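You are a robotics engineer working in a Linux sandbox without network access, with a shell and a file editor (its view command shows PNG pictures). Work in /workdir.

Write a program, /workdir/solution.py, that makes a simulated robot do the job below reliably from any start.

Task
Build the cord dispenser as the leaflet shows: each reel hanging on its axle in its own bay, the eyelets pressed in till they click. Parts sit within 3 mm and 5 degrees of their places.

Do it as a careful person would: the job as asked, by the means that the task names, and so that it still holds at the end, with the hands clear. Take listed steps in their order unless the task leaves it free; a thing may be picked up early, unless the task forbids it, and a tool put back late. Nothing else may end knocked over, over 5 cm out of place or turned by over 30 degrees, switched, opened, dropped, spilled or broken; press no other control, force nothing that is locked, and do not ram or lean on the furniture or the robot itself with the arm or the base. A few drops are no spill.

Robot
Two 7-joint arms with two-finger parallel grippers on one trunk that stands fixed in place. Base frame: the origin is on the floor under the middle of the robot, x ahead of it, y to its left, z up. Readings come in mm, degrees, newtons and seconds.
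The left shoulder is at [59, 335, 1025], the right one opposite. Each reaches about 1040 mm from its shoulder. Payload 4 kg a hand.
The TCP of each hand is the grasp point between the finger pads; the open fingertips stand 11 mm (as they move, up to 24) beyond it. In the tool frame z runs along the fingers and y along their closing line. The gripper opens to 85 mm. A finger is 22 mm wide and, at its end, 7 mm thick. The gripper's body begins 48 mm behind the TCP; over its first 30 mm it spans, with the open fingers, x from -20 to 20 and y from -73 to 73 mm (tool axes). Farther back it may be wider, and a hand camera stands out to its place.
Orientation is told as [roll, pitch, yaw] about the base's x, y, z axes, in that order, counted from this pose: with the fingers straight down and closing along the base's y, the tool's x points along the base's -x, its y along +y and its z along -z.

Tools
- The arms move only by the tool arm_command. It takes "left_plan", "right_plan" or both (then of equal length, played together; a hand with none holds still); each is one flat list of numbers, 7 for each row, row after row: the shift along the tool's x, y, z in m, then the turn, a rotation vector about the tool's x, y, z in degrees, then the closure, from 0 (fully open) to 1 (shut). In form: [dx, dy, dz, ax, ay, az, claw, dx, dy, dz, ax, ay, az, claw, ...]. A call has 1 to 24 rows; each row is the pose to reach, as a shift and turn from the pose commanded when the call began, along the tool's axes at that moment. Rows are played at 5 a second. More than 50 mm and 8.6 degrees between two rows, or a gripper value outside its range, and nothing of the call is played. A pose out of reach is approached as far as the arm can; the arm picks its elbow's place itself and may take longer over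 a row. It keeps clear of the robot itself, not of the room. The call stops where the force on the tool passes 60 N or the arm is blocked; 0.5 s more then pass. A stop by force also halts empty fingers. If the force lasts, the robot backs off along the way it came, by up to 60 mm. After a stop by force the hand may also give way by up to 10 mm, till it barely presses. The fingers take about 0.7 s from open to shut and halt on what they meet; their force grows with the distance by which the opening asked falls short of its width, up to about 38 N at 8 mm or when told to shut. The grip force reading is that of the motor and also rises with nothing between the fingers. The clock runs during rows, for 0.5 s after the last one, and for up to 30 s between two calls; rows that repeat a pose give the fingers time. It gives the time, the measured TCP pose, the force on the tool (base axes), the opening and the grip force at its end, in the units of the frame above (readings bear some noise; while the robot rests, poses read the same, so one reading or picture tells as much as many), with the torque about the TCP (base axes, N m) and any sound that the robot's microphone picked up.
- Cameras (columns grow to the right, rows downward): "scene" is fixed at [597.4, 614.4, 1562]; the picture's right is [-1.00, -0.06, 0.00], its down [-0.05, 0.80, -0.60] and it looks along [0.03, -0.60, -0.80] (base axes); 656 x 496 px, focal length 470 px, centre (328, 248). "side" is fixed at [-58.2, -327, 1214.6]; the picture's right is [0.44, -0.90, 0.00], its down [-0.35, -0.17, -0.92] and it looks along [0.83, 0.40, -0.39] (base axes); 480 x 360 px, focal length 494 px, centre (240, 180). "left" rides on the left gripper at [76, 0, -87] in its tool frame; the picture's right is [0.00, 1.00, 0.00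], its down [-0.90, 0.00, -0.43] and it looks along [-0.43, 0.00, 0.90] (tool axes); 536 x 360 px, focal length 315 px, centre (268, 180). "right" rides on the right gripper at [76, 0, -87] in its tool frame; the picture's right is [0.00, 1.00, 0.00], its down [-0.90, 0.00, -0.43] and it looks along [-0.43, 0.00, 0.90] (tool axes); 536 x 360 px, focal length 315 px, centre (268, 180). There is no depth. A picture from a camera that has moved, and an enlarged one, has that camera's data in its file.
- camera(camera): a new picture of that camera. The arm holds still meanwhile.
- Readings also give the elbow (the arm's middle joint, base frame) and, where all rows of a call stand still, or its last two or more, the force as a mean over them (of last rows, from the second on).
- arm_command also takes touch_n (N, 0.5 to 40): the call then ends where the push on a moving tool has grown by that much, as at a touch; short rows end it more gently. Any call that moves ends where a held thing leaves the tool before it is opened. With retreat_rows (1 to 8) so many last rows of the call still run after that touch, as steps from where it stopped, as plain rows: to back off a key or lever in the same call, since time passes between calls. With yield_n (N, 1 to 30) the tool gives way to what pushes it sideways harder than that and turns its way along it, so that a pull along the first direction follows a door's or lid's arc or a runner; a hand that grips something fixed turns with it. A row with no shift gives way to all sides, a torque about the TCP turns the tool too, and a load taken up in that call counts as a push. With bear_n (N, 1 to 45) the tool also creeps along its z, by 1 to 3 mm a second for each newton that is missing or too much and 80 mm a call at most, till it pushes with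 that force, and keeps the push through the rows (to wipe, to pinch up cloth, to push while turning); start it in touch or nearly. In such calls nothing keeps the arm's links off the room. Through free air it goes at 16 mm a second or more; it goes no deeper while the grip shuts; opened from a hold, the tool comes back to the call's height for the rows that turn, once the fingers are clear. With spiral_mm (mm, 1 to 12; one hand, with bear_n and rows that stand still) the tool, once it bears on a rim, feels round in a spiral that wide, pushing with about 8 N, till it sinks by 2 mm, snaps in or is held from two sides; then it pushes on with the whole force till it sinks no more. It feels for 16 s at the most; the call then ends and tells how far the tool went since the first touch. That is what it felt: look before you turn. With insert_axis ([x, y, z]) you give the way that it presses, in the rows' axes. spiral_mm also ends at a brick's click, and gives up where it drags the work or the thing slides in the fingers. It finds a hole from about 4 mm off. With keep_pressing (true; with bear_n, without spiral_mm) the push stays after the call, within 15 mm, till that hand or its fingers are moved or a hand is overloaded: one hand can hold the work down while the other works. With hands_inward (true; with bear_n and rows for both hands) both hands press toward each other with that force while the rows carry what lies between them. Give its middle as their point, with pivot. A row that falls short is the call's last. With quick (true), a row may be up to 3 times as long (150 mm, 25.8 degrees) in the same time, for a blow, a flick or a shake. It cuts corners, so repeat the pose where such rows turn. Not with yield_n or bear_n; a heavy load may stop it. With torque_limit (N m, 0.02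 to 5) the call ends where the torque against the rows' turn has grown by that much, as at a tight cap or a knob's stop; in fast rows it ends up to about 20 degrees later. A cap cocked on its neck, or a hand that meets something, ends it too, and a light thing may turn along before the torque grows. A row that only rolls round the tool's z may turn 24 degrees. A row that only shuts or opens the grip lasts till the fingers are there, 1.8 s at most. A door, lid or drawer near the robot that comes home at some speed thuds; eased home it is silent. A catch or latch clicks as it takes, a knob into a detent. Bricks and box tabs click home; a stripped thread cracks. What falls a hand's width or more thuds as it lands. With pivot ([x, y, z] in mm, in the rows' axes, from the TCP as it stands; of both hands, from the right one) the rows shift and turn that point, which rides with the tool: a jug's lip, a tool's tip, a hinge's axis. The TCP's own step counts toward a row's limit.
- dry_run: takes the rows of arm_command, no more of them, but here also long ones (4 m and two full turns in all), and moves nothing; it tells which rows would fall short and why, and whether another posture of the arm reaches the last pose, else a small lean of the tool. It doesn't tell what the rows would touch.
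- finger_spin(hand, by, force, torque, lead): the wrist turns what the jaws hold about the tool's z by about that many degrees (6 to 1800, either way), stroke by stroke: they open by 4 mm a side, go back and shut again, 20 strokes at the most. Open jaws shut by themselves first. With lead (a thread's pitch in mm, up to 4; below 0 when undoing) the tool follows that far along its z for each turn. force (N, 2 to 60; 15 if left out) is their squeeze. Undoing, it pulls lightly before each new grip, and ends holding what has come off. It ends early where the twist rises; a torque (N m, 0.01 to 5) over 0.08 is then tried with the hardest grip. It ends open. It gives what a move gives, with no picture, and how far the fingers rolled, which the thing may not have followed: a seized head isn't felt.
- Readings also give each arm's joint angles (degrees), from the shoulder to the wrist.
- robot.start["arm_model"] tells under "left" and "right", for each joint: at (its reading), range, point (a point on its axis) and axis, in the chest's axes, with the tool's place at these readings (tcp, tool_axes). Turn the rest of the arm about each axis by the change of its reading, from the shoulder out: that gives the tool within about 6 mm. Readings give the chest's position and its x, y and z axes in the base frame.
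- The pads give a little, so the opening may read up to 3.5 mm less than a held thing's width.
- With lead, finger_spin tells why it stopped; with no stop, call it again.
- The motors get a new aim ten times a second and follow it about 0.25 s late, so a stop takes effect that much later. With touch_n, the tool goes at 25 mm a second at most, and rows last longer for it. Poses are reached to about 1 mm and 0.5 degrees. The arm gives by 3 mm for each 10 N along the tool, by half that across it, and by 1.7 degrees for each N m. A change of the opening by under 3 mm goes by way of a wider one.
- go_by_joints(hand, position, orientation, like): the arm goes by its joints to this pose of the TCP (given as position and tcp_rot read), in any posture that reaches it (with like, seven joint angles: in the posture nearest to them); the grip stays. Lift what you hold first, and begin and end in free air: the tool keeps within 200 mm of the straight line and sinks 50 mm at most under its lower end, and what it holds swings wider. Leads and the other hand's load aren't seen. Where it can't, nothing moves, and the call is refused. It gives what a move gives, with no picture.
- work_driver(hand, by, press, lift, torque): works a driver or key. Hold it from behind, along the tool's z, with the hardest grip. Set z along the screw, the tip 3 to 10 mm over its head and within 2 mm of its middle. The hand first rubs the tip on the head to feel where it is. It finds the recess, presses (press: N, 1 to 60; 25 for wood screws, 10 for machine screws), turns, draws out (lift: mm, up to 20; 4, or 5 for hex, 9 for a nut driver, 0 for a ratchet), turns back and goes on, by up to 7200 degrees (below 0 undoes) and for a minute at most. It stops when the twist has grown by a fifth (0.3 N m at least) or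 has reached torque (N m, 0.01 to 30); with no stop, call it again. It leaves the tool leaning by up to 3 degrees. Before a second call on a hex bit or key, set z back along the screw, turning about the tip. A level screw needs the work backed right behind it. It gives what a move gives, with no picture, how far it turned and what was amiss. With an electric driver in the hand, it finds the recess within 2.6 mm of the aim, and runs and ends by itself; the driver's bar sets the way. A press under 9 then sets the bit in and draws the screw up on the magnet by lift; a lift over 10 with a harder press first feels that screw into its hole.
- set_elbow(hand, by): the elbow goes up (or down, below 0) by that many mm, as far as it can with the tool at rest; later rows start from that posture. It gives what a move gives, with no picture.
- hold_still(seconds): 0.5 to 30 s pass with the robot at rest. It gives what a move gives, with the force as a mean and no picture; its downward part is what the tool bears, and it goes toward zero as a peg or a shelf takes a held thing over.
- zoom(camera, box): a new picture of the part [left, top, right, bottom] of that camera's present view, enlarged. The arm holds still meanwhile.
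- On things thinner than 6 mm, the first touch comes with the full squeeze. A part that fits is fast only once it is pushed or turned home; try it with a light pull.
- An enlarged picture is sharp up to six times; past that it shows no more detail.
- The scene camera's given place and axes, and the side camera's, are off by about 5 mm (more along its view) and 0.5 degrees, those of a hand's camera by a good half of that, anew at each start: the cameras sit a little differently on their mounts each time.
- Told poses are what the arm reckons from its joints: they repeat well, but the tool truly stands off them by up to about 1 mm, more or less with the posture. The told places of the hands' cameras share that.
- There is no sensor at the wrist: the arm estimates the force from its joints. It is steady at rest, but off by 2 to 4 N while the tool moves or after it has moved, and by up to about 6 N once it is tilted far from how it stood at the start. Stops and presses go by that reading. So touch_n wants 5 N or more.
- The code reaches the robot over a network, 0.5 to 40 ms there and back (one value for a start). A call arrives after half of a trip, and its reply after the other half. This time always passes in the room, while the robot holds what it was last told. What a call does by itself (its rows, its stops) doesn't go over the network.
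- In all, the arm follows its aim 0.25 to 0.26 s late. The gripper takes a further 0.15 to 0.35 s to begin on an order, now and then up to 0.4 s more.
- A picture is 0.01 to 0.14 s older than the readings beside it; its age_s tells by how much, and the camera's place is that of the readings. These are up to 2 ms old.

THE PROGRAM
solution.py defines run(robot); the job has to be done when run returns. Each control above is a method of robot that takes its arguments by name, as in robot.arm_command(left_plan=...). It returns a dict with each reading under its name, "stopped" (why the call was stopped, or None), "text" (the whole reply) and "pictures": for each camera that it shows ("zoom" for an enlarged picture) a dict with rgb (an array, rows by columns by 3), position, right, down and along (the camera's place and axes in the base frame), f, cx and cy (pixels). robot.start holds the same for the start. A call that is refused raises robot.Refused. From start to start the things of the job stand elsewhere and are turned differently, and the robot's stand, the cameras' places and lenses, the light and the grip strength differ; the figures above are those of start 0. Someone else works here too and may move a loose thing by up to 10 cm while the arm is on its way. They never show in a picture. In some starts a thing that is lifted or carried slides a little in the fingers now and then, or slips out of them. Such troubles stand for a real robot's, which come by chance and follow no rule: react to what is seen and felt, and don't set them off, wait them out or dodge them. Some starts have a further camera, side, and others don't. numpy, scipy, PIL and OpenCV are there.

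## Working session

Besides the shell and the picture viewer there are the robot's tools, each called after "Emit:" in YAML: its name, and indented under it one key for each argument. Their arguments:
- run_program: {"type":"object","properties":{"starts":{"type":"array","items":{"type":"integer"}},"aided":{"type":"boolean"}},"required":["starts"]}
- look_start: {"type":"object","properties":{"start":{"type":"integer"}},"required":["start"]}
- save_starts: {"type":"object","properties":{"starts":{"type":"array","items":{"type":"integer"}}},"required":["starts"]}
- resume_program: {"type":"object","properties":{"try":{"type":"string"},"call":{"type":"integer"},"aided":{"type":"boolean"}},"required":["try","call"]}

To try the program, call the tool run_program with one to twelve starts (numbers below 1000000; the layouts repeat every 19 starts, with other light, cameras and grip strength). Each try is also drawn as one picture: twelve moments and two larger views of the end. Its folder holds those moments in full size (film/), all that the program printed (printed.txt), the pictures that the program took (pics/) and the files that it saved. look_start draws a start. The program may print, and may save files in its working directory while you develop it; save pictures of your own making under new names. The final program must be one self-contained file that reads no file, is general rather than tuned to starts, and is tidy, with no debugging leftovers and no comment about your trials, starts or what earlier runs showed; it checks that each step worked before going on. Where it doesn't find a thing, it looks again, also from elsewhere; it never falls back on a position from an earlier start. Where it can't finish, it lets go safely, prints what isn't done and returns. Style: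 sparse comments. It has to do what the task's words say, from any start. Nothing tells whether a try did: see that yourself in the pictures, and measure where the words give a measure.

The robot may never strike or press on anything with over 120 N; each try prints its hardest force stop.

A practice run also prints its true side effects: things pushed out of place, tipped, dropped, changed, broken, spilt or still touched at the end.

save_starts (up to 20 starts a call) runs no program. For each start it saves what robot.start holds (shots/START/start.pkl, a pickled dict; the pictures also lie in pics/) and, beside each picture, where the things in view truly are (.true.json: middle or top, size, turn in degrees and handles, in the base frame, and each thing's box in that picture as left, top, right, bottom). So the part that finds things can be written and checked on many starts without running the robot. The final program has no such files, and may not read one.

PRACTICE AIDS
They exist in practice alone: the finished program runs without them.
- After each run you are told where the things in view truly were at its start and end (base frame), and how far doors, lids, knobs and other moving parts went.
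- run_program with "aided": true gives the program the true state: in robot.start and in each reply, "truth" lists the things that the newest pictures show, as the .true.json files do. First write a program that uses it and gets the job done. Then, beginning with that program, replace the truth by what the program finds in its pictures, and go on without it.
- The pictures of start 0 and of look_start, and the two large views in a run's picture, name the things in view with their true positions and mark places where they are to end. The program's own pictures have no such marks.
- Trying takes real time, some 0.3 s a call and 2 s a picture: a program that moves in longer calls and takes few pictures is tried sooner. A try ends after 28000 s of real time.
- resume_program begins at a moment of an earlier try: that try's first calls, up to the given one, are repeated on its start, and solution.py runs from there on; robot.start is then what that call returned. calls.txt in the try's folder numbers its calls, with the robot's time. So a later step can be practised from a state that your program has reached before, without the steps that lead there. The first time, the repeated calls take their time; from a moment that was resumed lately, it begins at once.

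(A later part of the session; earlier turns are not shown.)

View /workdir/pics/e403.png

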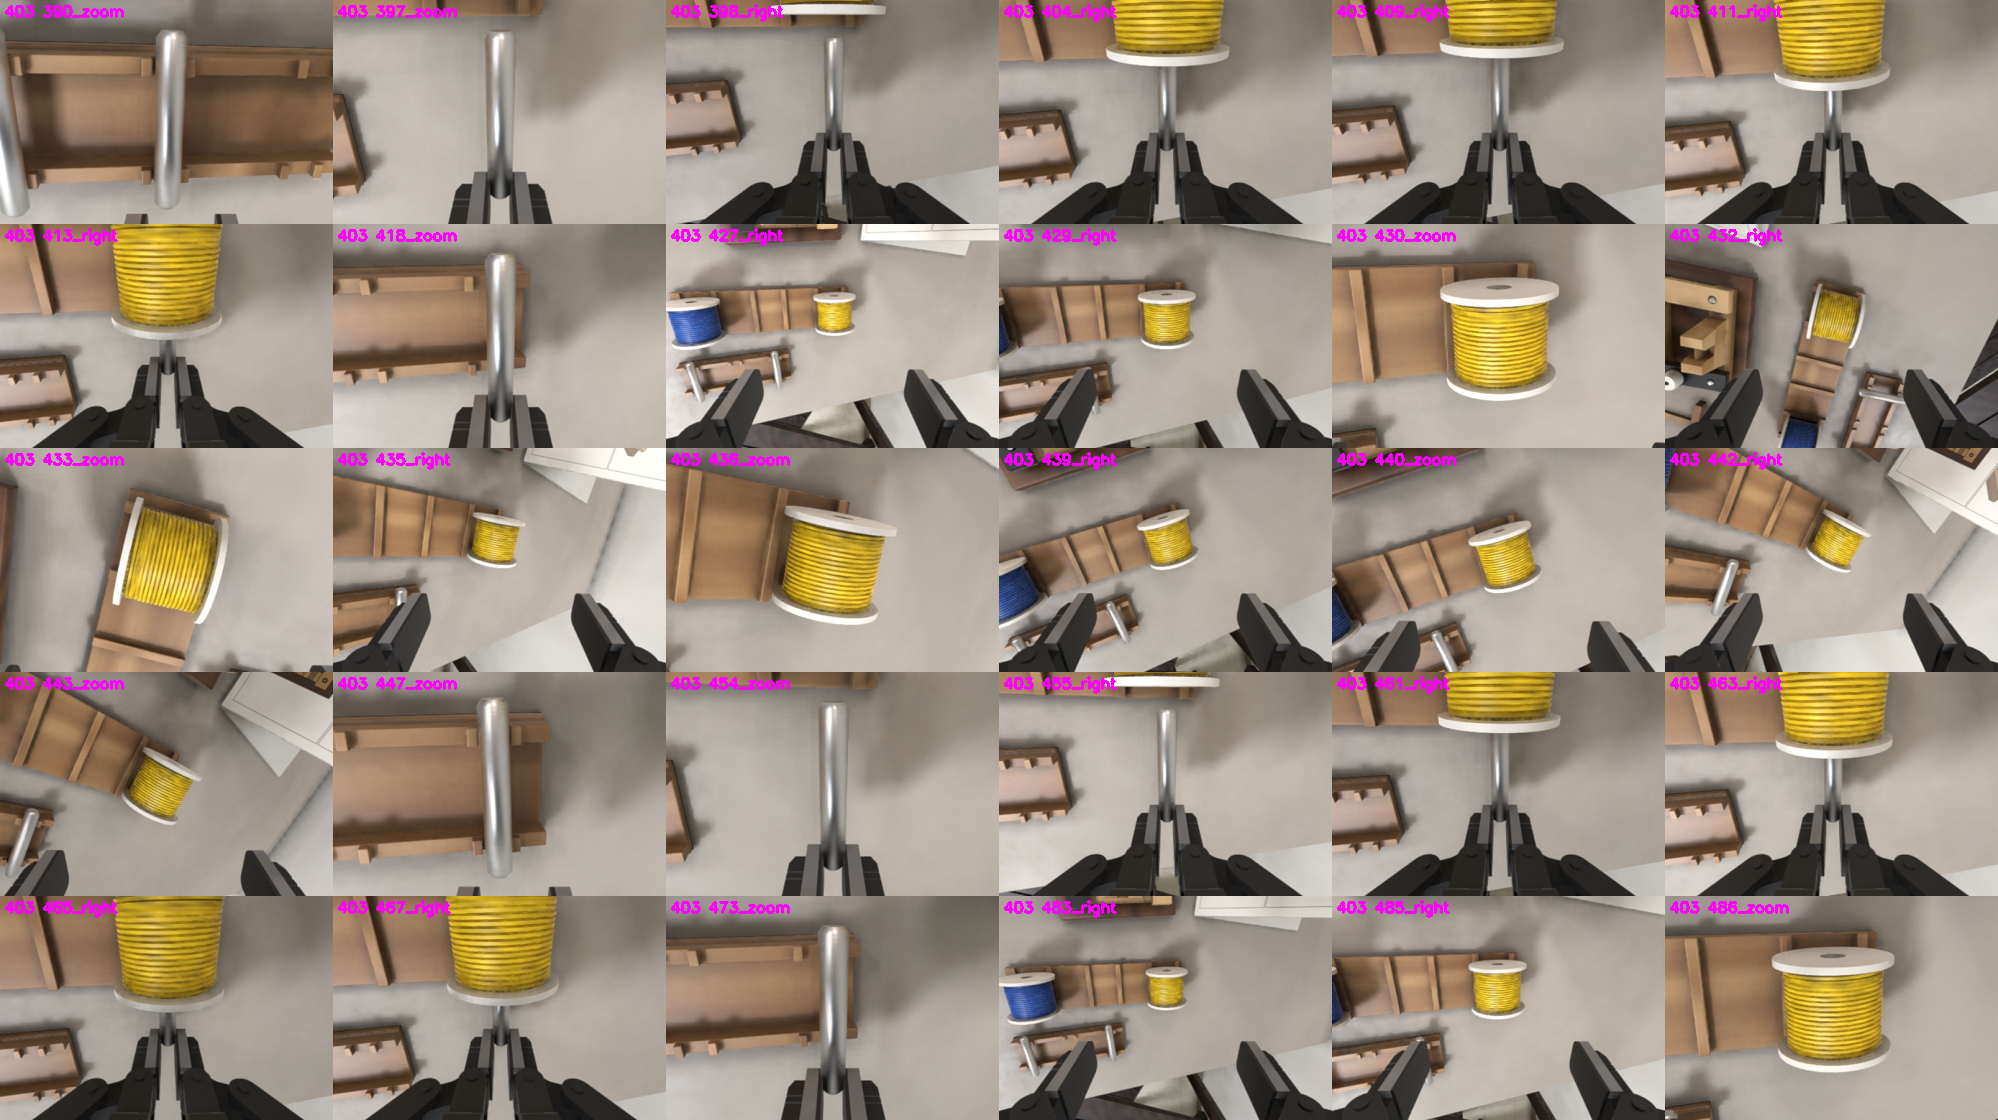

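View /workdir/runs/028_start408/pics/000_left.png

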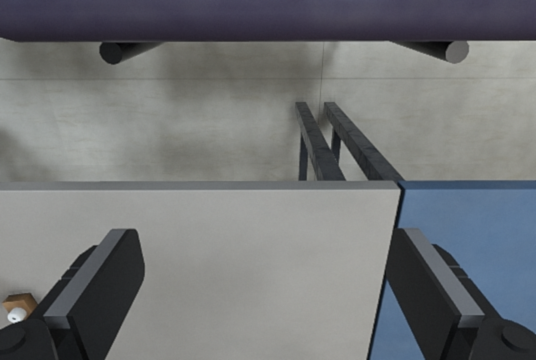

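```bash
cd /workdir; ls src dev; wc -l src/*.py solution.py; grep -n "colour_cast\|calibrate\|\.cast" src/*.py
```

```text
dev:
ax.py
b.sh
bd.sh
bias.py
blk.py
boss.py
c1.py
c2.py
c3.py
c4.py
c5.py
common.py
dims.py
dims2.py
dims3.py
drops.py
e2.py
ed.py
ev.py
exam.py
fb.py
feas.py
feas2.py
final.py
jt.py
lib0.py
meas.py
mkset.py
mont.py
odd.py
odd2.py
odd3.py
pic.py
plan.py
pp.py
s.sh
sc.py
sum.py
surv.py
surv2.py
survey.pkl
tail.py
thr.py
thrsum.py
tr.py
unused.py
x1.py

src:
10_geom.py
20_shapes.py
30_fit.py
40_search.py
50_arm.py
55_bench.py
60_job.py
    69 src/10_geom.py
   234 src/20_shapes.py
   136 src/30_fit.py
   306 src/40_search.py
   199 src/50_arm.py
   215 src/55_bench.py
   692 src/60_job.py
  1826 solution.py
  3677 total
src/30_fit.py:10:        self.pose, self.screens, self.cast, self.maps = pose, list(screens), cast, {}
src/40_search.py:110:def colour_cast(view):
src/40_search.py:123:        colours = log_colours(view) - (*view.cast, 0)
src/50_arm.py:42:        self.cast = (0, 0)
src/50_arm.py:43:        self.cast = colour_cast(self.view(robot.start["pictures"][name]))
src/50_arm.py:158:        return View(picture, self.pose @ LENS @ self.mount_error, [(hand_shape(self.gap, False), self.pose)], self.cast)
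src/50_arm.py:172:    def calibrate(self):
src/60_job.py:107:            arm.calibrate()
```

```bash
cd /workdir; cat src/50_arm.py
```

```text
# ---------------------------------------------------------------- an arm and its camera

DOWN = turn(y=180)
LENS = shift(76, 0, -87) @ turn(y=-25.55) @ turn(z=90)
OPEN = 85.3
USUAL_JOINTS = (-38, 20, -30, 80, 10, 83)


class Setback(Exception):
    """A step did not work out and may be tried again."""


class OutOfReach(Setback):
    """The arm does not get there from its present posture."""


def lean_of(pose):
    """The tool's lean from the vertical, as a rotation vector in the base frame."""
    axis = np.cross(-Z, pose[:3, 2])
    return unit(axis) * np.degrees(np.arctan2(norm(axis), -pose[2, 2]))


def yaw_of(pose):
    return heading(turn(*-lean_of(pose)) @ pose)


def raised(pose, height):
    return shift(z=height) @ pose


class Arm:
    def __init__(self, robot, name):
        self.robot, self.name = robot, name
        self.side = 1 if name == "left" else -1
        self.shoulder = np.add(robot.start["chest position"], robot.start["arm_model"][name]["point"][1])
        self.mount_error = np.eye(4)
        self.opening = OPEN
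        self.clicks = 0
        self.read(robot.start)
        self.aim = self.pose
        self.cast = (0, 0)
        self.cast = colour_cast(self.view(robot.start["pictures"][name]))

    def call(self, control, **arguments):
        try:
            reply = control(**arguments)
        except self.robot.Refused as refusal:
            raise Setback(f"the robot refused a call: {refusal}") from refusal
        self.clicks += len(re.findall("heard:.*(?:snap|click)", reply["text"]))
        return reply

    def read(self, reply):
        angles = Rotation.from_euler("xyz", reply[self.name + "_tcp_rot"], degrees=True)
        self.pose = shift(*reply[self.name + "_position"]) @ turn(*angles.as_rotvec(degrees=True)) @ DOWN
        self.gap = reply[self.name + "_finger_gap"]
        self.force = np.array(reply[self.name + "_contact_force"])
        self.joints = reply[self.name + "_joint angles"]

    def posture(self, pose):
        """The wrist's distance from the shoulder, its bend and its roll, with the elbow up and out."""
        out = place(pose) - 309.5 * pose[:3, 2] - self.shoulder
        span, ahead = norm(out), unit(out)
        outward = unit(np.cross(Z, ahead))
        elbow = 0.82 * np.cross(ahead, outward) + 0.57 * self.side * outward
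        slant = np.arccos(np.clip((span ** 2 + 314.5 ** 2 - 421 ** 2) / (2 * span * 314.5), -1, 1))
        forearm = (np.cos(slant) * ahead - np.sin(slant) * elbow) @ pose[:3, :3]
        return span, np.degrees(np.arccos(forearm[2])), -self.side * np.degrees(np.arctan2(forearm[1], forearm[0]))

    def strain(self, pose):
        """0 for an easy pose, growing towards the arm's limits; infinite beyond them."""
        span, bend, roll = self.posture(pose)
        if not 300 < span < 731 or bend > 113 or abs(roll) > 177:
            return np.inf
        return (max(span - 690, 0) / 20) ** 2 + (max(abs(roll) - 160, 0) / 6) ** 2 + max(bend - 103, 0) / 5

    def effort(self, pose):
        """How unhandy it is to work at a pose, coming from above."""
        if pose[2, 2] > -0.4:
            return np.inf
        return (max(self.strain(pose), self.strain(raised(pose, 40))) + abs(self.posture(pose)[2] - 125) / 80
                + (norm(lean_of(pose)) / 25) ** 2)

    def play(self, poses, **options):
        """Plays poses as rows. Returns why the arm stopped early, or None."""
        claw = float(np.interp(self.opening, (0, 20.9, 42.8, OPEN), (1, 0.75, 0.5, 0)))
        for done in range(0, len(poses), 20):
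            batch = poses[done:done + 20]
            rows = [[*to_twist(inv(self.aim) @ pose) / (1e3, 1e3, 1e3, 1, 1, 1), claw] for pose in batch]
            reply = self.call(self.robot.arm_command, **{self.name + "_plan": np.ravel(rows).tolist()}, **options)
            self.read(reply)
            if reply["stopped"] or "out of reach" in reply["text"]:
                self.aim = self.pose
                return reply["stopped"] or "out of reach"
            self.aim = batch[-1]
        return None

    def way(self, start, goal, step, turn_step):
        """Poses on the straight line to goal; the wrist rolls the way round that its joint allows."""
        spin = wrap(yaw_of(goal) - yaw_of(start))
        if abs(spin) > 5 or norm(place(goal) - place(start)) > 120:
            roll = wrap(self.posture(goal)[2] + 180 * (abs(self.joints[4]) > 100 and self.joints[5] < 0))
            spin += 360 * round((self.side * (self.joints[6] - roll) - spin) / 360)
        a, b = (np.r_[place(pose), lean_of(pose)] for pose in (start, goal))
        count = int(max(norm(b[:3] - a[:3]) / step, (norm(b[3:] - a[3:]) + abs(spin)) / turn_step)) + 1
        strides = np.ones(count) if count < 2 or step < 10 else np.r_[0.4, np.ones(count - 1), 0.5, 0.15]
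        return [from_twist(a + t * (b - a)) @ turn(z=yaw_of(start) + t * spin) @ DOWN
                for t in np.cumsum(strides) / strides.sum()]

    def move(self, goal, step=45.0, turn_step=8.0):
        for _ in range(3):
            gap = self.gap
            stop = self.play(self.way(self.aim, goal, step, turn_step))
            if self.gap < gap - 6:
                raise Setback(f"something has slipped out of the {self.name} hand")
            if stop is None or np.abs(to_twist(inv(goal) @ self.pose)).max() < 1.5:
                return
            if stop != "out of reach" and "left the tool" not in stop:
                break
        raise (OutOfReach if stop == "out of reach" else Setback)(f"the {self.name} arm stopped: {stop}")

    def swing(self, goal):
        """Goes to goal by the joints, ending in the usual posture."""
        angles = Rotation.from_matrix((goal @ DOWN)[:3, :3]).as_euler("xyz", degrees=True)
        self.read(self.call(self.robot.go_by_joints, hand=self.name, position=place(goal).tolist(),
                            orientation=angles.tolist(), like=[*USUAL_JOINTS, float(self.posture(goal)[2])]))
        self.aim = goal
        dbg('unwind', self.joints, to_twist(inv(self.aim) @ self.pose))

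    def feel(self, goal, force, step=3.0):
        """Moves slowly to goal, or till the hand meets that force."""
        self.play(self.way(self.aim, goal, step, 2.0), touch_n=force)

    def push(self, depth):
        """Aims deeper than the hand can go, at a slant that makes the yielding arm press straight down."""
        inward = unit((self.shoulder - place(self.aim)) * (1, 1, 0))
        goal = shift(*depth * (0.22 * inward - Z)) @ self.aim
        self.play(self.way(self.aim, goal, 2.0, 2.0) + [goal])

    def trim(self, share=0.8):
        """Takes the arm's present lag behind its aim into account for the next move."""
        self.aim = self.aim @ from_twist(to_twist(inv(self.aim) @ self.pose) * share * np.repeat((1, 0.6), 3))

    def settle(self, goal):
        """Moves to a goal nearby as exactly as the arm can."""
        for _ in range(3):
            self.trim()
            self.move(goal, 3)
            if norm(to_twist(inv(goal) @ self.pose)) < 0.55:
                return

    def grip(self, opening):
        if opening != self.opening:
            self.opening = opening
            self.play([self.aim] * 3)

    def view(self, picture):
        return View(picture, self.pose @ LENS @ self.mount_error, [(hand_shape(self.gap, False), self.pose)], self.cast)

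    def look(self, points=None, margin=18):
        """A picture of the hand's camera, enlarged to the given points if any."""
        if points is not None:
            whole = self.view(self.robot.start["pictures"][self.name])
            pixels = np.clip(whole.project(points), 0, whole.size)
            half = whole.size / 2 * np.clip(((np.ptp(pixels, axis=0) + 2 * margin) / whole.size).max(), 0.25, 1)
            middle = np.clip((pixels.min(0) + pixels.max(0)) / 2, half, whole.size - half)
            if half[0] < 0.42 * whole.size[0]:
                box = [int(v) for v in (*(middle - half), *(middle + half))]
                return self.view(self.call(self.robot.zoom, camera=self.name, box=box)["pictures"]["zoom"])
        return self.view(self.call(self.robot.camera, camera=self.name)["pictures"][self.name])

    def calibrate(self):
        """Finds how the camera sits on its mount from where it sees the open finger pads."""
        pads = pads_shape(self.gap)
        views = [self.look(apply(self.pose, half), 26) for half in np.split(pads.points, 2)]
        for view in views:
            view.screens = []
        seen, score = max((fit(views, pads, self.pose @ shift(*offset), (1.7, 1.7, 1.7, 0.2, 0.2, 0.2), finest=0.05)
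                           for offset in itertools.product((-5, 0, 5), repeat=3)), key=lambda trial: trial[1])
        dbg('cal', score)
        if score > 0.65:
            self.mount_error = inv(LENS) @ inv(seen) @ views[0].pose
        return score > 0.65

    def viewpoint(self, spot, distance, avoid=()):
        """The easiest pose whose camera looks steeply at spot, from other sides than the eyes to avoid."""
        out = spot - self.shoulder
        bearing = np.degrees(np.arctan2(out[1], out[0]))
        best, least = None, np.inf
        for lean, yaw in itertools.product(range(0, 41, 8), range(0, 181, 15)):
            pose = turn(z=bearing) @ turn(y=-lean) @ turn(z=self.side * yaw) @ DOWN
            pose[:3, 3] = spot - apply(pose @ LENS, distance * unit(np.array([0, -0.12, 1])))
            sight = unit(place(pose @ LENS) - spot)
            cost = self.strain(pose) + 12 * (1 - sight[2]) + abs(self.posture(pose)[2] - self.joints[6]) / 40
            cost += sum(12 * max(0, 0.5 - norm(sight - unit(eye - spot))) for eye in avoid)
            if cost < least:
                best, least = pose, cost
        return self.viewpoint(spot - 0.05 * out, distance) if best is None else best
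```

```bash
cd /workdir; sed -n 1,175p src/40_search.py
```

```text
# ---------------------------------------------------------------- finding parts anywhere in a picture

TABLE = 740.0
WORK_AREA = np.array([[440, -440], [990, 550]])

# Middle and spread of log(red / green), log(green / blue) and log(green), counted from the table's grey.
COLOURS = {
    "beech": ((0.17, 0.31, -0.15), (0.10, 0.16, 0.8)),
    "wood": ((0.25, 0.22, -0.7), (0.18, 0.24, 1.3)),
    "black": ((-0.04, -0.06, -1.3), (0.12, 0.13, 0.85)),
    "white": ((-0.02, -0.03, 0.5), (0.10, 0.10, 0.5)),
    "steel": ((-0.02, -0.03, 0.15), (0.10, 0.10, 0.7)),
    "brass": ((0.3, 1.1, -0.4), (0.2, 0.55, 1.0)),
    "red": ((1.1, -0.1, -1.1), (0.55, 0.3, 1.0)),
    "yellow": ((0.14, 1.4, -0.1), (0.17, 0.7, 0.8)),
    "blue": ((-0.48, -0.7, -0.7), (0.33, 0.4, 0.9)),
}


def lies_like(a, b, within):
    """Whether two poses have the same side up and the same height."""
    return abs(a[2, 3] - b[2, 3]) < within and norm([*abs(a[2, :2]) - abs(b[2, :2]), a[2, 2] - b[2, 2]]) < 0.15


class Kind:
    """A sort of part.

    good is the score that shows it to be there, and home its height over the table as it is laid out.
    flat are the turns about its x and y with which it can lie by itself, propped those with which it may lean.
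    """

    def __init__(self, name, shape, colour, good, home=0, flat=(), propped=()):
        self.name, self.shape, self.colour, self.good = name, shape, colour, good
        self.axis = {REEL: Y, AXLE: Y, EYELET: Z}.get(shape, 0 * Z)
        self.telling = np.r_[1, 1, 1, 1 - self.axis]
        self.size = np.ptp(shape.corners, axis=0)
        inner = shape.corners.min(0) + self.size * np.random.default_rng(1).random((600, 3))
        self.inner = inner[(shape.distance(inner) < -2) & ((inner[:, 2] > 0) | (shape is not EYELET))][:28]
        self.rests = [shift(z=home)] + [self.resting(angles, 0) for angles in flat]
        self.odd_rests = [self.resting(angles, 0) for angles in propped] + [
            self.resting(angles, height) for angles in {(0, 0), *flat} for height in (12, 22, 36, 50)]

    def resting(self, angles, height):
        return shift(z=height - apply(turn(*angles), self.shape.skin)[:, 2].min()) @ turn(*angles)

    def centred(self, rest):
        return shift(*-apply(rest, self.inner).mean(0)[:2]) @ rest

    def yaws(self, rest):
        """Turns about the vertical that between them cover all the looks of a rest."""
        if abs(rest[2, :3] @ self.axis) > 0.999:
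            return [0]
        return np.arange(0, 180 if abs(rest[2, 2]) > 0.999 else 360, np.clip(600 / self.size.max(), 2.5, 15))

    def paint(self, pose, eye):
        """Points that show the part's colour."""
        if self.shape is AXLE:
            return apply(pose, self.inner * (0.5, 1, 0.5))
        if self.shape is not REEL:
            return apply(pose, self.inner)
        sight = apply(inv(pose), eye)
        away = np.clip(-5 * sight[1] / (norm(sight[::2]) + 1), -16, 16)
        spread = (0.2, 0.6 - abs(away) / 32, 0.2)
        return apply(pose, self.inner * spread + 22 * unit(sight * (1, 0, 1)) + away * Y)

    def plainest(self, pose, table):
        """The most upright of the poses that look the same, set exactly on a rest if it nearly has one."""
        if self.axis.any():
            up = np.roll(self.axis, 1)
            angle = np.arctan2(pose[2, :3] @ np.cross(self.axis, up), pose[2, :3] @ up)
            pose = pose @ turn(*np.degrees(angle) * self.axis)
        if self.shape is TIE_RAIL and pose[2, 2] < 0:
            pose = pose @ shift(z=10) @ turn(y=180)
        nearest = np.abs(pose[2, :3]).argmax()
        tilt = np.cross(pose[:3, nearest] * np.sign(pose[2, nearest]), Z) @ pose[:3, :3]
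        if norm(tilt) < 0.12 and norm(np.cross(tilt, self.shape.corners), axis=1).max() < 2:
            pose = pose @ turn(*np.degrees(tilt))
            for rest in self.rests:
                if lies_like(shift(z=table) @ rest, pose, 2.5):
                    pose[2, 3] = table + rest[2, 3]
        return shift(z=max(0, table - apply(pose, self.shape.skin)[:, 2].min())) @ pose


KINDS = {kind.name: kind for kind in [
    Kind("cheek", CHEEK, "beech", 0.42, 0, [(90, 0)], [(25, 0), (45, 0), (62, 0), (76, 0), (105, 0), (0, 10)]),
    Kind("tie rail", TIE_RAIL, "beech", 0.45, 12, [(0, 0), (0, 90)], [(6, 0), (14, 0), (25, 0), (0, 35)]),
    Kind("guide rail", GUIDE_RAIL, "black", 0.42, 12, [(0, 0), (0, 90), (0, 180)], [(6, 0), (14, 0), (25, 0), (0, 35)]),
    Kind("eyelet", EYELET, "white", 0.42, 13.7, [(0, 0), (0, 64), (0, 90), (180, 0)], [(130, 0)]),
    Kind("axle", AXLE, "steel", 0.38, 21, [(0, 0)], [(12, 0), (25, 0), (45, 0)]),
    *(Kind(colour + " reel", REEL, colour, 0.42, 36, [(0, 0), (90, 0)], [(11, 0), (25, 0), (50, 0), (75, 0)])
      for colour in BAYS)]}


def grid(low, high, step, z):
    return np.stack(np.meshgrid(*(np.arange(a, b, step) for a, b in zip(low, high)), [z]), -1).reshape(-1, 3)


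def log_colours(view):
    red, green, blue = np.log(cv2.GaussianBlur(view.rgb.astype(np.float32), (0, 0), 1) + 8).transpose(2, 0, 1)
    return np.dstack([red - green, green - blue, green])


def sample(view, image, points, outside=0.0):
    pixels = view.project(points)
    index = np.clip(np.rint(pixels), 0, view.size - 1).astype(int)
    return np.where(view.shows(pixels, 0), image[index[..., 1], index[..., 0]], outside)


def colour_cast(view):
    """The tint of the table in a wide view."""
    points = grid(*WORK_AREA, 10, TABLE)
    points = points[view.shows(view.project(points)) & ~view.hidden(points)]
    colours = np.column_stack([sample(view, layer, points) for layer in log_colours(view).transpose(2, 0, 1)])
    tints = colours[colours[:, 2] > np.percentile(colours[:, 2], 30), :2]
    common = tints[np.argmax((norm(tints[:, None] - tints[::7], axis=2) < 0.03).sum(1))]
    return np.median(tints[norm(tints - common, axis=1) < 0.05], 0)


def colour_map(view, colour):
    """For each pixel, how much it looks like the colour, from 0 to 1."""
    if colour not in view.maps:
        colours = log_colours(view) - (*view.cast, 0)
        grey = colours[(norm(colours[..., :2], axis=2) < 0.07) & (colours[..., 2] > 4.3), 2]
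        colours[..., 2] -= np.clip(np.median(grey), 4.7, 5.25) if grey.size else 5.0
        middle, spread = COLOURS[colour]
        glare, stands_out = np.interp(view.rgb.max(2), (220, 255), (0, 0.4))[..., None] * LEVEL, 1
        if width := {"steel": 12, "white": 26}.get(colour):
            ridge = ndimage.white_tophat(colours[..., 2], int(width * view.f / (view.pose[2, 3] - TABLE)) + 2)
            stands_out, spread = np.clip(ridge / 0.08 - 0.4, 0, 1), spread * (1 + 3 * glare)
        view.maps[colour] = stands_out / (1 + (((colours - middle * (1 - glare)) / spread) ** 2).sum(2) ** 3)
    return view.maps[colour]


def edge_maps(view):
    """For eight directions, how surely an edge across that direction lies near each pixel."""
    if "edges" not in view.maps:
        dx, dy = (cv2.Sobel(view.image, cv2.CV_32F, *order) / 8 for order in ((1, 0), (0, 1)))
        strongest = (dx ** 2 + dy ** 2).argmax(2)[..., None]
        dx, dy = (np.take_along_axis(d, strongest, 2)[..., 0] for d in (dx, dy))
        merit, angle = (dx ** 2 + dy ** 2) / (dx ** 2 + dy ** 2 + 25), np.arctan2(dy, dx)
        view.maps["edges"] = [ndimage.gaussian_filter(ndimage.maximum_filter(
            merit * np.cos(angle - k * np.pi / 8) ** 12, 3), 0.8) for k in range(8)]
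    return view.maps["edges"]


def colour_share(views, kind, pose, others=()):
    shares = []
    for view in views:
        points = kind.paint(pose, place(view.pose))
        points = points[view.shows(view.project(points)) & ~view.hidden(points, others)]
        shares += list(sample(view, colour_map(view, kind.colour), points))
    return np.mean(shares) if shares else 0.0


def handiness(pose):
    """1 within easy reach of a shoulder; less farther off, where the leaflet's drawings may pass for parts."""
    return np.interp(norm((pose[0, 3] - 59, abs(pose[1, 3]) - 335)), (820, 920), (1, 0.4))


def guesses(view, kind, rests, table, area):
    """Rough poses at which the part's colour and edges both show, best first."""
    colours, edges, eye = colour_map(view, kind.colour), edge_maps(view), place(view.pose)
    step, found = (2 if kind.size.min() < 19 and kind.size.max() < 70 else 3), []
    for rest, corner in itertools.product(map(kind.centred, rests), grid(*area, 110, table)):
        spots = grid((-55, -55), (55, 55), step, 0)
        home = shift(*corner + (55, 55, 0))
        spots = spots[sample(view, colours, kind.paint(home @ rest, eye)[:3] + spots[:, None]).max(1) > 0.3]
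        spots = spots[~view.hidden(apply(home @ rest, kind.inner).mean(0) + spots)]
        for yaw in kind.yaws(rest) if len(spots) else ():
            pose = home @ turn(z=yaw) @ rest
            share = sample(view, colours, kind.paint(pose, eye)[:14] + spots[:, None], 0.5).mean(1)
            likely = np.flatnonzero(share > 0.5)
            if not likely.size:
                continue
```

```bash
cd /workdir; sed -n 1,330p src/60_job.py
```

```text
# ---------------------------------------------------------------- the job

SURVEY_SPOTS = ((620, -230), (790, -200), (740, 30), (590, 30), (620, 310), (810, 290))
AWKWARD = 16


class Job:
    def __init__(self, robot):
        self.arms = [Arm(robot, "left"), Arm(robot, "right")]
        self.bench = Bench()
        self.held = self.grasp = self.in_hand = None
        self.tries_in_hand = 0

    # ------------------------------------------------------------ moving about

    def overhead(self, pose):
        """The pose raised till the hand passes over everything on the table."""
        return raised(pose, max(0, self.bench.top(self.held) + 18 - apply(pose, hand_shape(0).corners)[:, 2].min()))

    def detour(self, goal):
        """Where a joint's end bars the straight way, gets to above goal by the joints, high over the table."""
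        arm, lift = self.arm, 70 + (self.held.kind.size.max() / 2 if self.held else 0)
        start, end = (raised(self.overhead(raised(pose, -lift)), lift) for pose in (arm.aim, goal))
        for _ in range(5):
            if not arm.play(arm.way(arm.aim, raised(arm.aim, start[2, 3] - arm.aim[2, 3]), 20, 8)):
                return arm.swing(end)
        raise Setback(f"the {arm.name} arm is stuck")

    def travel(self, goal):
        arm = self.arm
        far = norm((place(goal) - place(arm.aim))[:2]) > 25 or norm(to_twist(inv(arm.aim) @ goal)[3:]) > 12
        try:
            for via in (self.overhead(arm.aim), self.overhead(goal)) if far else ():
                if not np.allclose(via, arm.aim) and not np.allclose(via, goal):
                    arm.move(via)
            arm.move(goal)
        except OutOfReach:
            self.detour(goal)
            arm.move(goal)

    def carry(self, goal):
        try:
            self.skim(goal)
        except OutOfReach:
            self.detour(goal)

    def skim(self, goal):
        """Takes the held part to over goal, no higher than the things on the way require."""
        arm, height = self.arm, self.arm.aim[2, 3]
        sliding = (24 if self.held.shape is CHEEK else 8) * Z
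        points = np.vstack([hand_shape(self.grasp.width).skin, apply(self.in_hand, self.held.shape.skin)])

        def at_height(pose):
            return raised(pose, height - pose[2, 3])

        def free(pose):
            return self.bench.room(apply(at_height(pose), points) - sliding, self.held, within=11) > 10

        # What stands far back is first drawn forward, away from the leaflet.
        behind = arm.aim[0, 3] - max(goal[0, 3], self.bench.base[0, 3] + 30)
        for end in [shift(-behind) @ arm.aim] * int(behind > 30) + [goal]:
            way = [arm.aim, *arm.way(arm.aim, end, 8, 3)]
            for k, pose in enumerate(way):
                if not free(pose):
                    if k > 2:
                        arm.move(at_height(way[k - 2]), 20)
                    while not all(map(free, way[k:k + 8])):
                        height += 6
                    arm.move(at_height(arm.aim), 20)
            arm.move(at_height(end), 20)
            dbg('  carried', height - self.bench.table)

    def park(self):
        self.travel(level((470, self.arm.side * 470, 1080), self.arm.side * 45) @ DOWN)
        if np.abs(np.subtract(self.arm.joints[:6], USUAL_JOINTS)).max() > 80:
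            with contextlib.suppress(Setback):
                self.arm.swing(self.arm.aim)

    def use(self, arm):
        if arm is not self.arm:
            self.park()
            self.arm = arm

    # ------------------------------------------------------------ finding things

    def view_of(self, spot, distance, avoid=()):
        """A view of a spot on the table, from another side than the views to avoid."""
        spot = np.r_[spot[:2], self.bench.table + 25]
        if self.held:
            self.arm.move(raised(self.overhead(raised(self.arm.aim, -60)), 60), 20)
        else:
            self.use(min(self.arms, key=lambda arm: norm(spot - arm.shoulder) - 120 * (arm is self.arm)))
        self.travel(self.overhead(self.arm.viewpoint(spot, distance, [place(view.pose) for view in avoid])))
        if not self.held:
            self.arm.grip(OPEN)
        view = self.arm.look()
        if self.held:
            self.check_hold()
            view.screens.append((self.held.shape, self.held.pose))
        return view

    def survey(self):
        bench = self.bench
        for arm in self.arms:
            arm.calibrate()
        views = [self.view_of(spot, 340) for spot in SURVEY_SPOTS]
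        self.find_base(views[4:] + views[:4])
        if not label_shows(views, bench.base):
            bench.set_base(bench.base @ turn(z=180))
        for name, count in KIT.items():
            kind = KINDS[name]
            for score, pose in detect(views, kind, kind.rests[:1], bench.table, bench.things(), 5 * count + 2):
                if bench.missing(name) and not occupied(kind, pose, bench.things()):
                    dbg('found', kind.name, score, to_twist(pose))
                    if score < kind.good + 0.13:
                        bench.last_seen[name] = place(pose)
                        break
                    bench.add(kind, pose)
        for name in KIT:
            with contextlib.suppress(Setback):
                self.search(name)

    def find_base(self, views=()):
        """Finds the base anywhere on the table, beginning with the last two of the views."""
        bench, views = self.bench, list(views)
        known, kind = bench.base is not None, Kind("base", bench.assembly, "wood", 0.5)
        facing, freedom = heading(bench.base) if known else 0, (3, 3, 1 if known else 5, 0.1, 0.1, 1)
        for spot in [*([place(bench.base)] * 2 if known else [None]), *SURVEY_SPOTS]:
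            if spot is not None:
                views.append(self.view_of(spot, 340, views))
            poses = [level(place(guess), facing + wrap(heading(guess) - facing, 180))
                     for view in views[-2:] for guess in candidates(view, kind, kind.rests, bench.table, (), 6)]
            if known:
                poses = [bench.base] + [pose @ shift(0, y) for pose in poses for y in BAYS.values()]
            pose, score = max((fit(views[-2:], kind.shape, pose, freedom) for pose in poses),
                              key=second, default=(None, 0))
            dbg('find base', score, pose is not None and to_twist(pose))
            if score > kind.good:
                # Most edges fit one bay off as well; all the views and the colour decide.
                pose = max((pose @ shift(0, y) for y in BAYS.values()),
                           key=lambda at: fit(views, kind.shape, at, freedom)[1] + colour_share(views, kind, at))
                if not known and abs(pose[2, 3] - bench.table) > 8:
                    bench.table = pose[2, 3]
                return bench.set_base(level((*pose[:2, 3], bench.table), heading(pose)))
        raise Setback("the base is not to be found")

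    def sightings(self, kind):
        """Yields poses at which a part may lie, looking first where one was last seen."""
        bench, views = self.bench, []
        spots = [bench.last_seen[kind.name]] * 2 if kind.name in bench.last_seen else []
        for spot in [*spots, *sorted(SURVEY_SPOTS, key=lambda spot: norm(spots[0][:2] - spot) if spots else 0)]:
            views.append(self.view_of(spot, 290, views))
            view, things = views[-1:], bench.things()
            seats = [raised(bench.base @ shift(*seat), 2) for seat in bench.open_seats(kind.name)]
            yield from (seat for seat in seats if match(view, kind, seat, np.full(6, 1.5), things)[1] > kind.good)
            for rests in (kind.rests, kind.odd_rests):
                for score, pose in detect(view, kind, rests, bench.table, things)[:4]:
                    if score > 0.65 * kind.good:
                        yield pose

    def search(self, name):
        """Looks for the missing parts of a sort, and returns the loose ones."""
        bench, examined = self.bench, []
        for pose in self.sightings(KINDS[name]) if bench.missing(name) else ():
            if all(norm(place(pose) - other) > 25 for other in examined):
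                examined.append(place(pose))
                dbg(' candidate', 0.5, to_twist(pose))
                if self.examine(KINDS[name], pose) and not bench.missing(name):
                    break
        if not bench.loose(name):
            raise Setback(f"no {name} is to be found")
        return bench.loose(name)

    def examine(self, kind, guess):
        """Looks at what may be a part from several sides. True if it is one; it is then added to the bench."""
        bench, things, wide, close, poses = self.bench, self.bench.things(), [], [], [guess]
        middle = apply(guess, kind.inner).mean(0)
        for _ in range(3):
            wide.append(self.view_of(middle, 200 + kind.size.max() / 3, wide))
            close.append(self.arm.look(apply(guess, kind.shape.corners), 40) if kind.size.max() < 100 else wide[-1])
            poses += candidates(wide[-1], kind, kind.rests + kind.odd_rests, bench.table, things, 5,
                                (middle[:2] - 55, middle[:2]))
        over = shift(z=2 * kind.shape.corners[:, 2].min() + kind.size[2]) @ turn(y=180)
        trials = [(pose, 0) for pose in [*poses, guess @ over]]
        for spread, keep in ((3, 6), (1.5, 3), (1, 1)):
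            freedom = np.r_[[spread] * 3, np.minimum(spread * 4, spread * 200 / np.maximum(
                np.roll(kind.size, 1), np.roll(kind.size, 2)))]
            trials = sorted((match(close, kind, pose, freedom, things) for pose, _ in trials), key=second)[-keep:]
        pose, score = trials[0]
        if kind.shape is GUIDE_RAIL and abs(pose[2, 2]) > 0.7:
            # The plain underside fits either side; only the bosses tell them apart.
            pose = pose if pose[2, 2] > 0 else pose @ over
            dbg('   bosses', fit(close, bosses_shape(), pose, (1, 1, 2.5, 0.1, 0.1, 0.1), things)[1])
            upright = fit(close, bosses_shape(), pose, (1, 1, 2.5, 0.1, 0.1, 0.1), things)[1] > 0.28
            pose = match(close, kind, pose if upright else pose @ over, 2 * freedom, things)[0]
        pose, score = kind.plainest(pose, bench.table), score * handiness(guess)
        dbg(' examine', kind.name, score, to_twist(pose), can_lie(kind, pose, bench.table, bench.things()))
        if score < 0.9 * kind.good or not can_lie(kind, pose, bench.table, things):
            return False
        bench.add(kind, pose)
        return True

    # ------------------------------------------------------------ measuring

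    def see_base(self, views, shifts=(0,)):
        """Finds the base exactly, close to where it was. False if it is not there."""
        bench = self.bench
        loose = [(part.shape, part.pose) for part in bench.loose()]
        guess = level(place(bench.base), heading(bench.base))
        pose, score = max((fit(views, bench.assembly, guess @ shift(x), (2, 2, 1, 0.15, 0.15, 0.8), loose)
                           for x in shifts), key=second)
        dbg('  base', score, to_twist(pose))
        way = norm(place(pose) - place(guess))
        there = way < 10 and score > (0.33 if way < 2 else 0.45)
        if there:
            bench.set_base(pose)
        return there

    def see_part(self, part, view, coloured=True, push=0 * Z):
        """Finds a loose part exactly, close to where it was or along a push. Returns how far off that was."""
        before, others = part.pose, self.bench.things(part)
        freedom = freedom_at(before, 2.5, 0.1, 0.1, 2) * part.kind.telling
        pose, score = nearest_fit([fit([view], part.shape, shift(*way) @ before, freedom, others)
                                   for way in np.linspace(0 * push, push, int(norm(push) / 5) + 1)], before)
        dbg('  see', part.name, score, to_twist(inv(before) @ pose), place(pose), colour_share([view], part.kind, pose, others))
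        share = colour_share([view], part.kind, pose, others)
        if score < (0.65 if part.shape is AXLE and share > 0.7 else 0.85) * part.kind.good or coloured and share < 0.25:
            raise self.bench.lose(part, "is not where it was")
        part.pose = pose
        return part.way_to(before, LEVEL)

    def check_hold(self):
        part = self.held
        part.pose = self.arm.pose @ self.in_hand
        if self.arm.gap < self.grasp.width / 2:
            self.held = None
            raise self.bench.lose(part, "has slipped out of the fingers")

    def see_held(self, view=None):
        """Finds how the held part sits in the fingers. Returns how far it has shifted."""
        self.check_hold()
        part, tool, guess = self.held, self.arm.pose, self.held.pose
        small = part.shape in (EYELET, AXLE)
        if small or view is None:
            view = self.arm.look(part.corners(), 30)
        freedom = freedom_at(guess, 1.5, 0.4, 0.4, 0.2 if small else 2, tool[:3, 1]) * part.kind.telling
        if part.shape in RAILS:
            freedom[4] = 2
        for width in (1, 4):
            pose, score = nearest_fit([fit([view], part.shape, raised(guess, -slid), freedom * width)
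                                       for slid in range(0, 30 if part.shape is CHEEK else 18, 4)], guess)
            dbg('  held', score, to_twist(inv(guess) @ pose), 'gap', self.arm.gap)
            if score > part.kind.good:
                if part.shape is AXLE and abs(pose[2, 3] - guess[2, 3]) < 1.5:
                    pose[2, 3] = guess[2, 3]
                part.pose, self.in_hand = pose, inv(tool) @ pose
                return part.way_to(guess)
        raise Setback(f"the {part.name} has shifted in the fingers")

    # ------------------------------------------------------------ planning

    def plans(self, part, start, targets, exact=True):
        """The easiest way to take a part from start to each of the targets."""
        best, easiest = [Plan(np.inf, None, None, None, None)] * len(targets), self.bench.easiest
        for arm, grasp in itertools.product(self.arms, part.how.grasps):
            cost = grasp.cost + (arm is not self.arm)
            if any(cost < plan.cost for plan in best) and (grasp.exact or not exact):
                taking, source = easiest(arm, part, start, grasp.pose, part.opening(grasp))
                for k, target in enumerate(targets):
                    if cost + taking < best[k].cost:
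                        putting, end = easiest(arm, part, raised(target, 1), grasp.pose, grasp.width + 8)
                        plan = Plan(cost + taking + putting, arm, grasp, source, raised(end, -1))
                        best[k] = min(best[k], plan, key=first)
        return best

    def can_grasp(self, part, pose, limit=np.inf):
        return any(self.bench.easiest(arm, part, pose, grasp.pose, part.opening(grasp))[0] < limit
                   for grasp in part.how.grasps for arm in self.arms)

    def fetch(self, name, targets):
        """Picks up the handiest part for the most awkward of the targets, and returns that target."""
        for attempt in range(5):
            parts = self.search(name) if attempt else self.bench.loose(name)
            parts = [part for part in parts if self.bench.on_base(part)] or parts
            table = [[(plan.cost, plan, part) for plan in self.plans(part, part.pose, targets)] for part in parts]
            options = [min(column, key=first) for column in zip(*table)]
            cost, plan, part = max([option for option in options if option[0] < AWKWARD] or [min(options, key=first)],
                                   key=first)
            dbg(' plan', name, plan.arm and plan.arm.name, plan.cost, plan.arm and (place(plan.start), lean_of(plan.start @ plan.grasp.pose), np.array(plan.arm.posture(plan.start @ plan.grasp.pose)), np.array(plan.arm.posture(plan.end @ plan.grasp.pose))))
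            if cost < AWKWARD or not self.rearrange(part, targets, cost):
                self.pick(part, plan, mounting=True)
                return plan.end
        raise Setback(f"the {name} cannot be taken to its place")

    def rearrange(self, part, targets, limit=np.inf):
        """Sets a part down where it is easier to take on to a target. False if that gains nothing."""
        if not self.can_grasp(part, part.pose):
            self.drag(part)
            raise self.bench.lose(part, "could not be grasped where it lay")
        extras, stations = self.bench.stations(part)
        onward = np.array([60 - 30 * pose[2, 2] if part.shape in (*RAILS, REEL) and pose[2, 2] < 0.9 else
                           min(map(first, self.plans(part, pose, targets)), default=0) for pose in stations])
        plans = self.plans(part, part.pose, stations, exact=False)
        if all(plan.cost + cost == np.inf for plan, cost in zip(plans, onward)):
            good = np.argsort(onward)[:12]
            onward = [min(onward[good] + [*map(first, self.plans(part, pose, stations[good], exact=False))])
                      if plan.arm else np.inf for plan, pose in zip(plans, stations)]
        options = [plan._replace(cost=extra + plan.cost + cost)
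                   for extra, plan, cost in zip(extras, plans, onward) if plan.arm and cost < limit - 4]
        if options:
            plan = min(options, key=first)
            dbg(' rearrange', part.name, plan.arm.name, plan.cost, to_twist(plan.end), lean_of(plan.start @ plan.grasp.pose), lean_of(plan.end @ plan.grasp.pose))
            self.pick(part, plan)
            self.set_down(plan.end)
        return bool(options)

    # ------------------------------------------------------------ picking up and setting down

    def hover(self, part, grasp):
        """Brings the open hand just short of its grasp and finds the part exactly."""
        for _ in range(4):
            goal = part.pose @ grasp.pose
            self.travel(raised(goal, part.corners()[:, 2].max() + 14 - apply(goal, hand_shape(0).corners)[:, 2].min()))
            self.arm.grip(part.opening(grasp))
            if self.see_part(part, self.arm.look(part.corners())) < 4:
                return
        raise self.bench.lose(part, "does not keep still")
```

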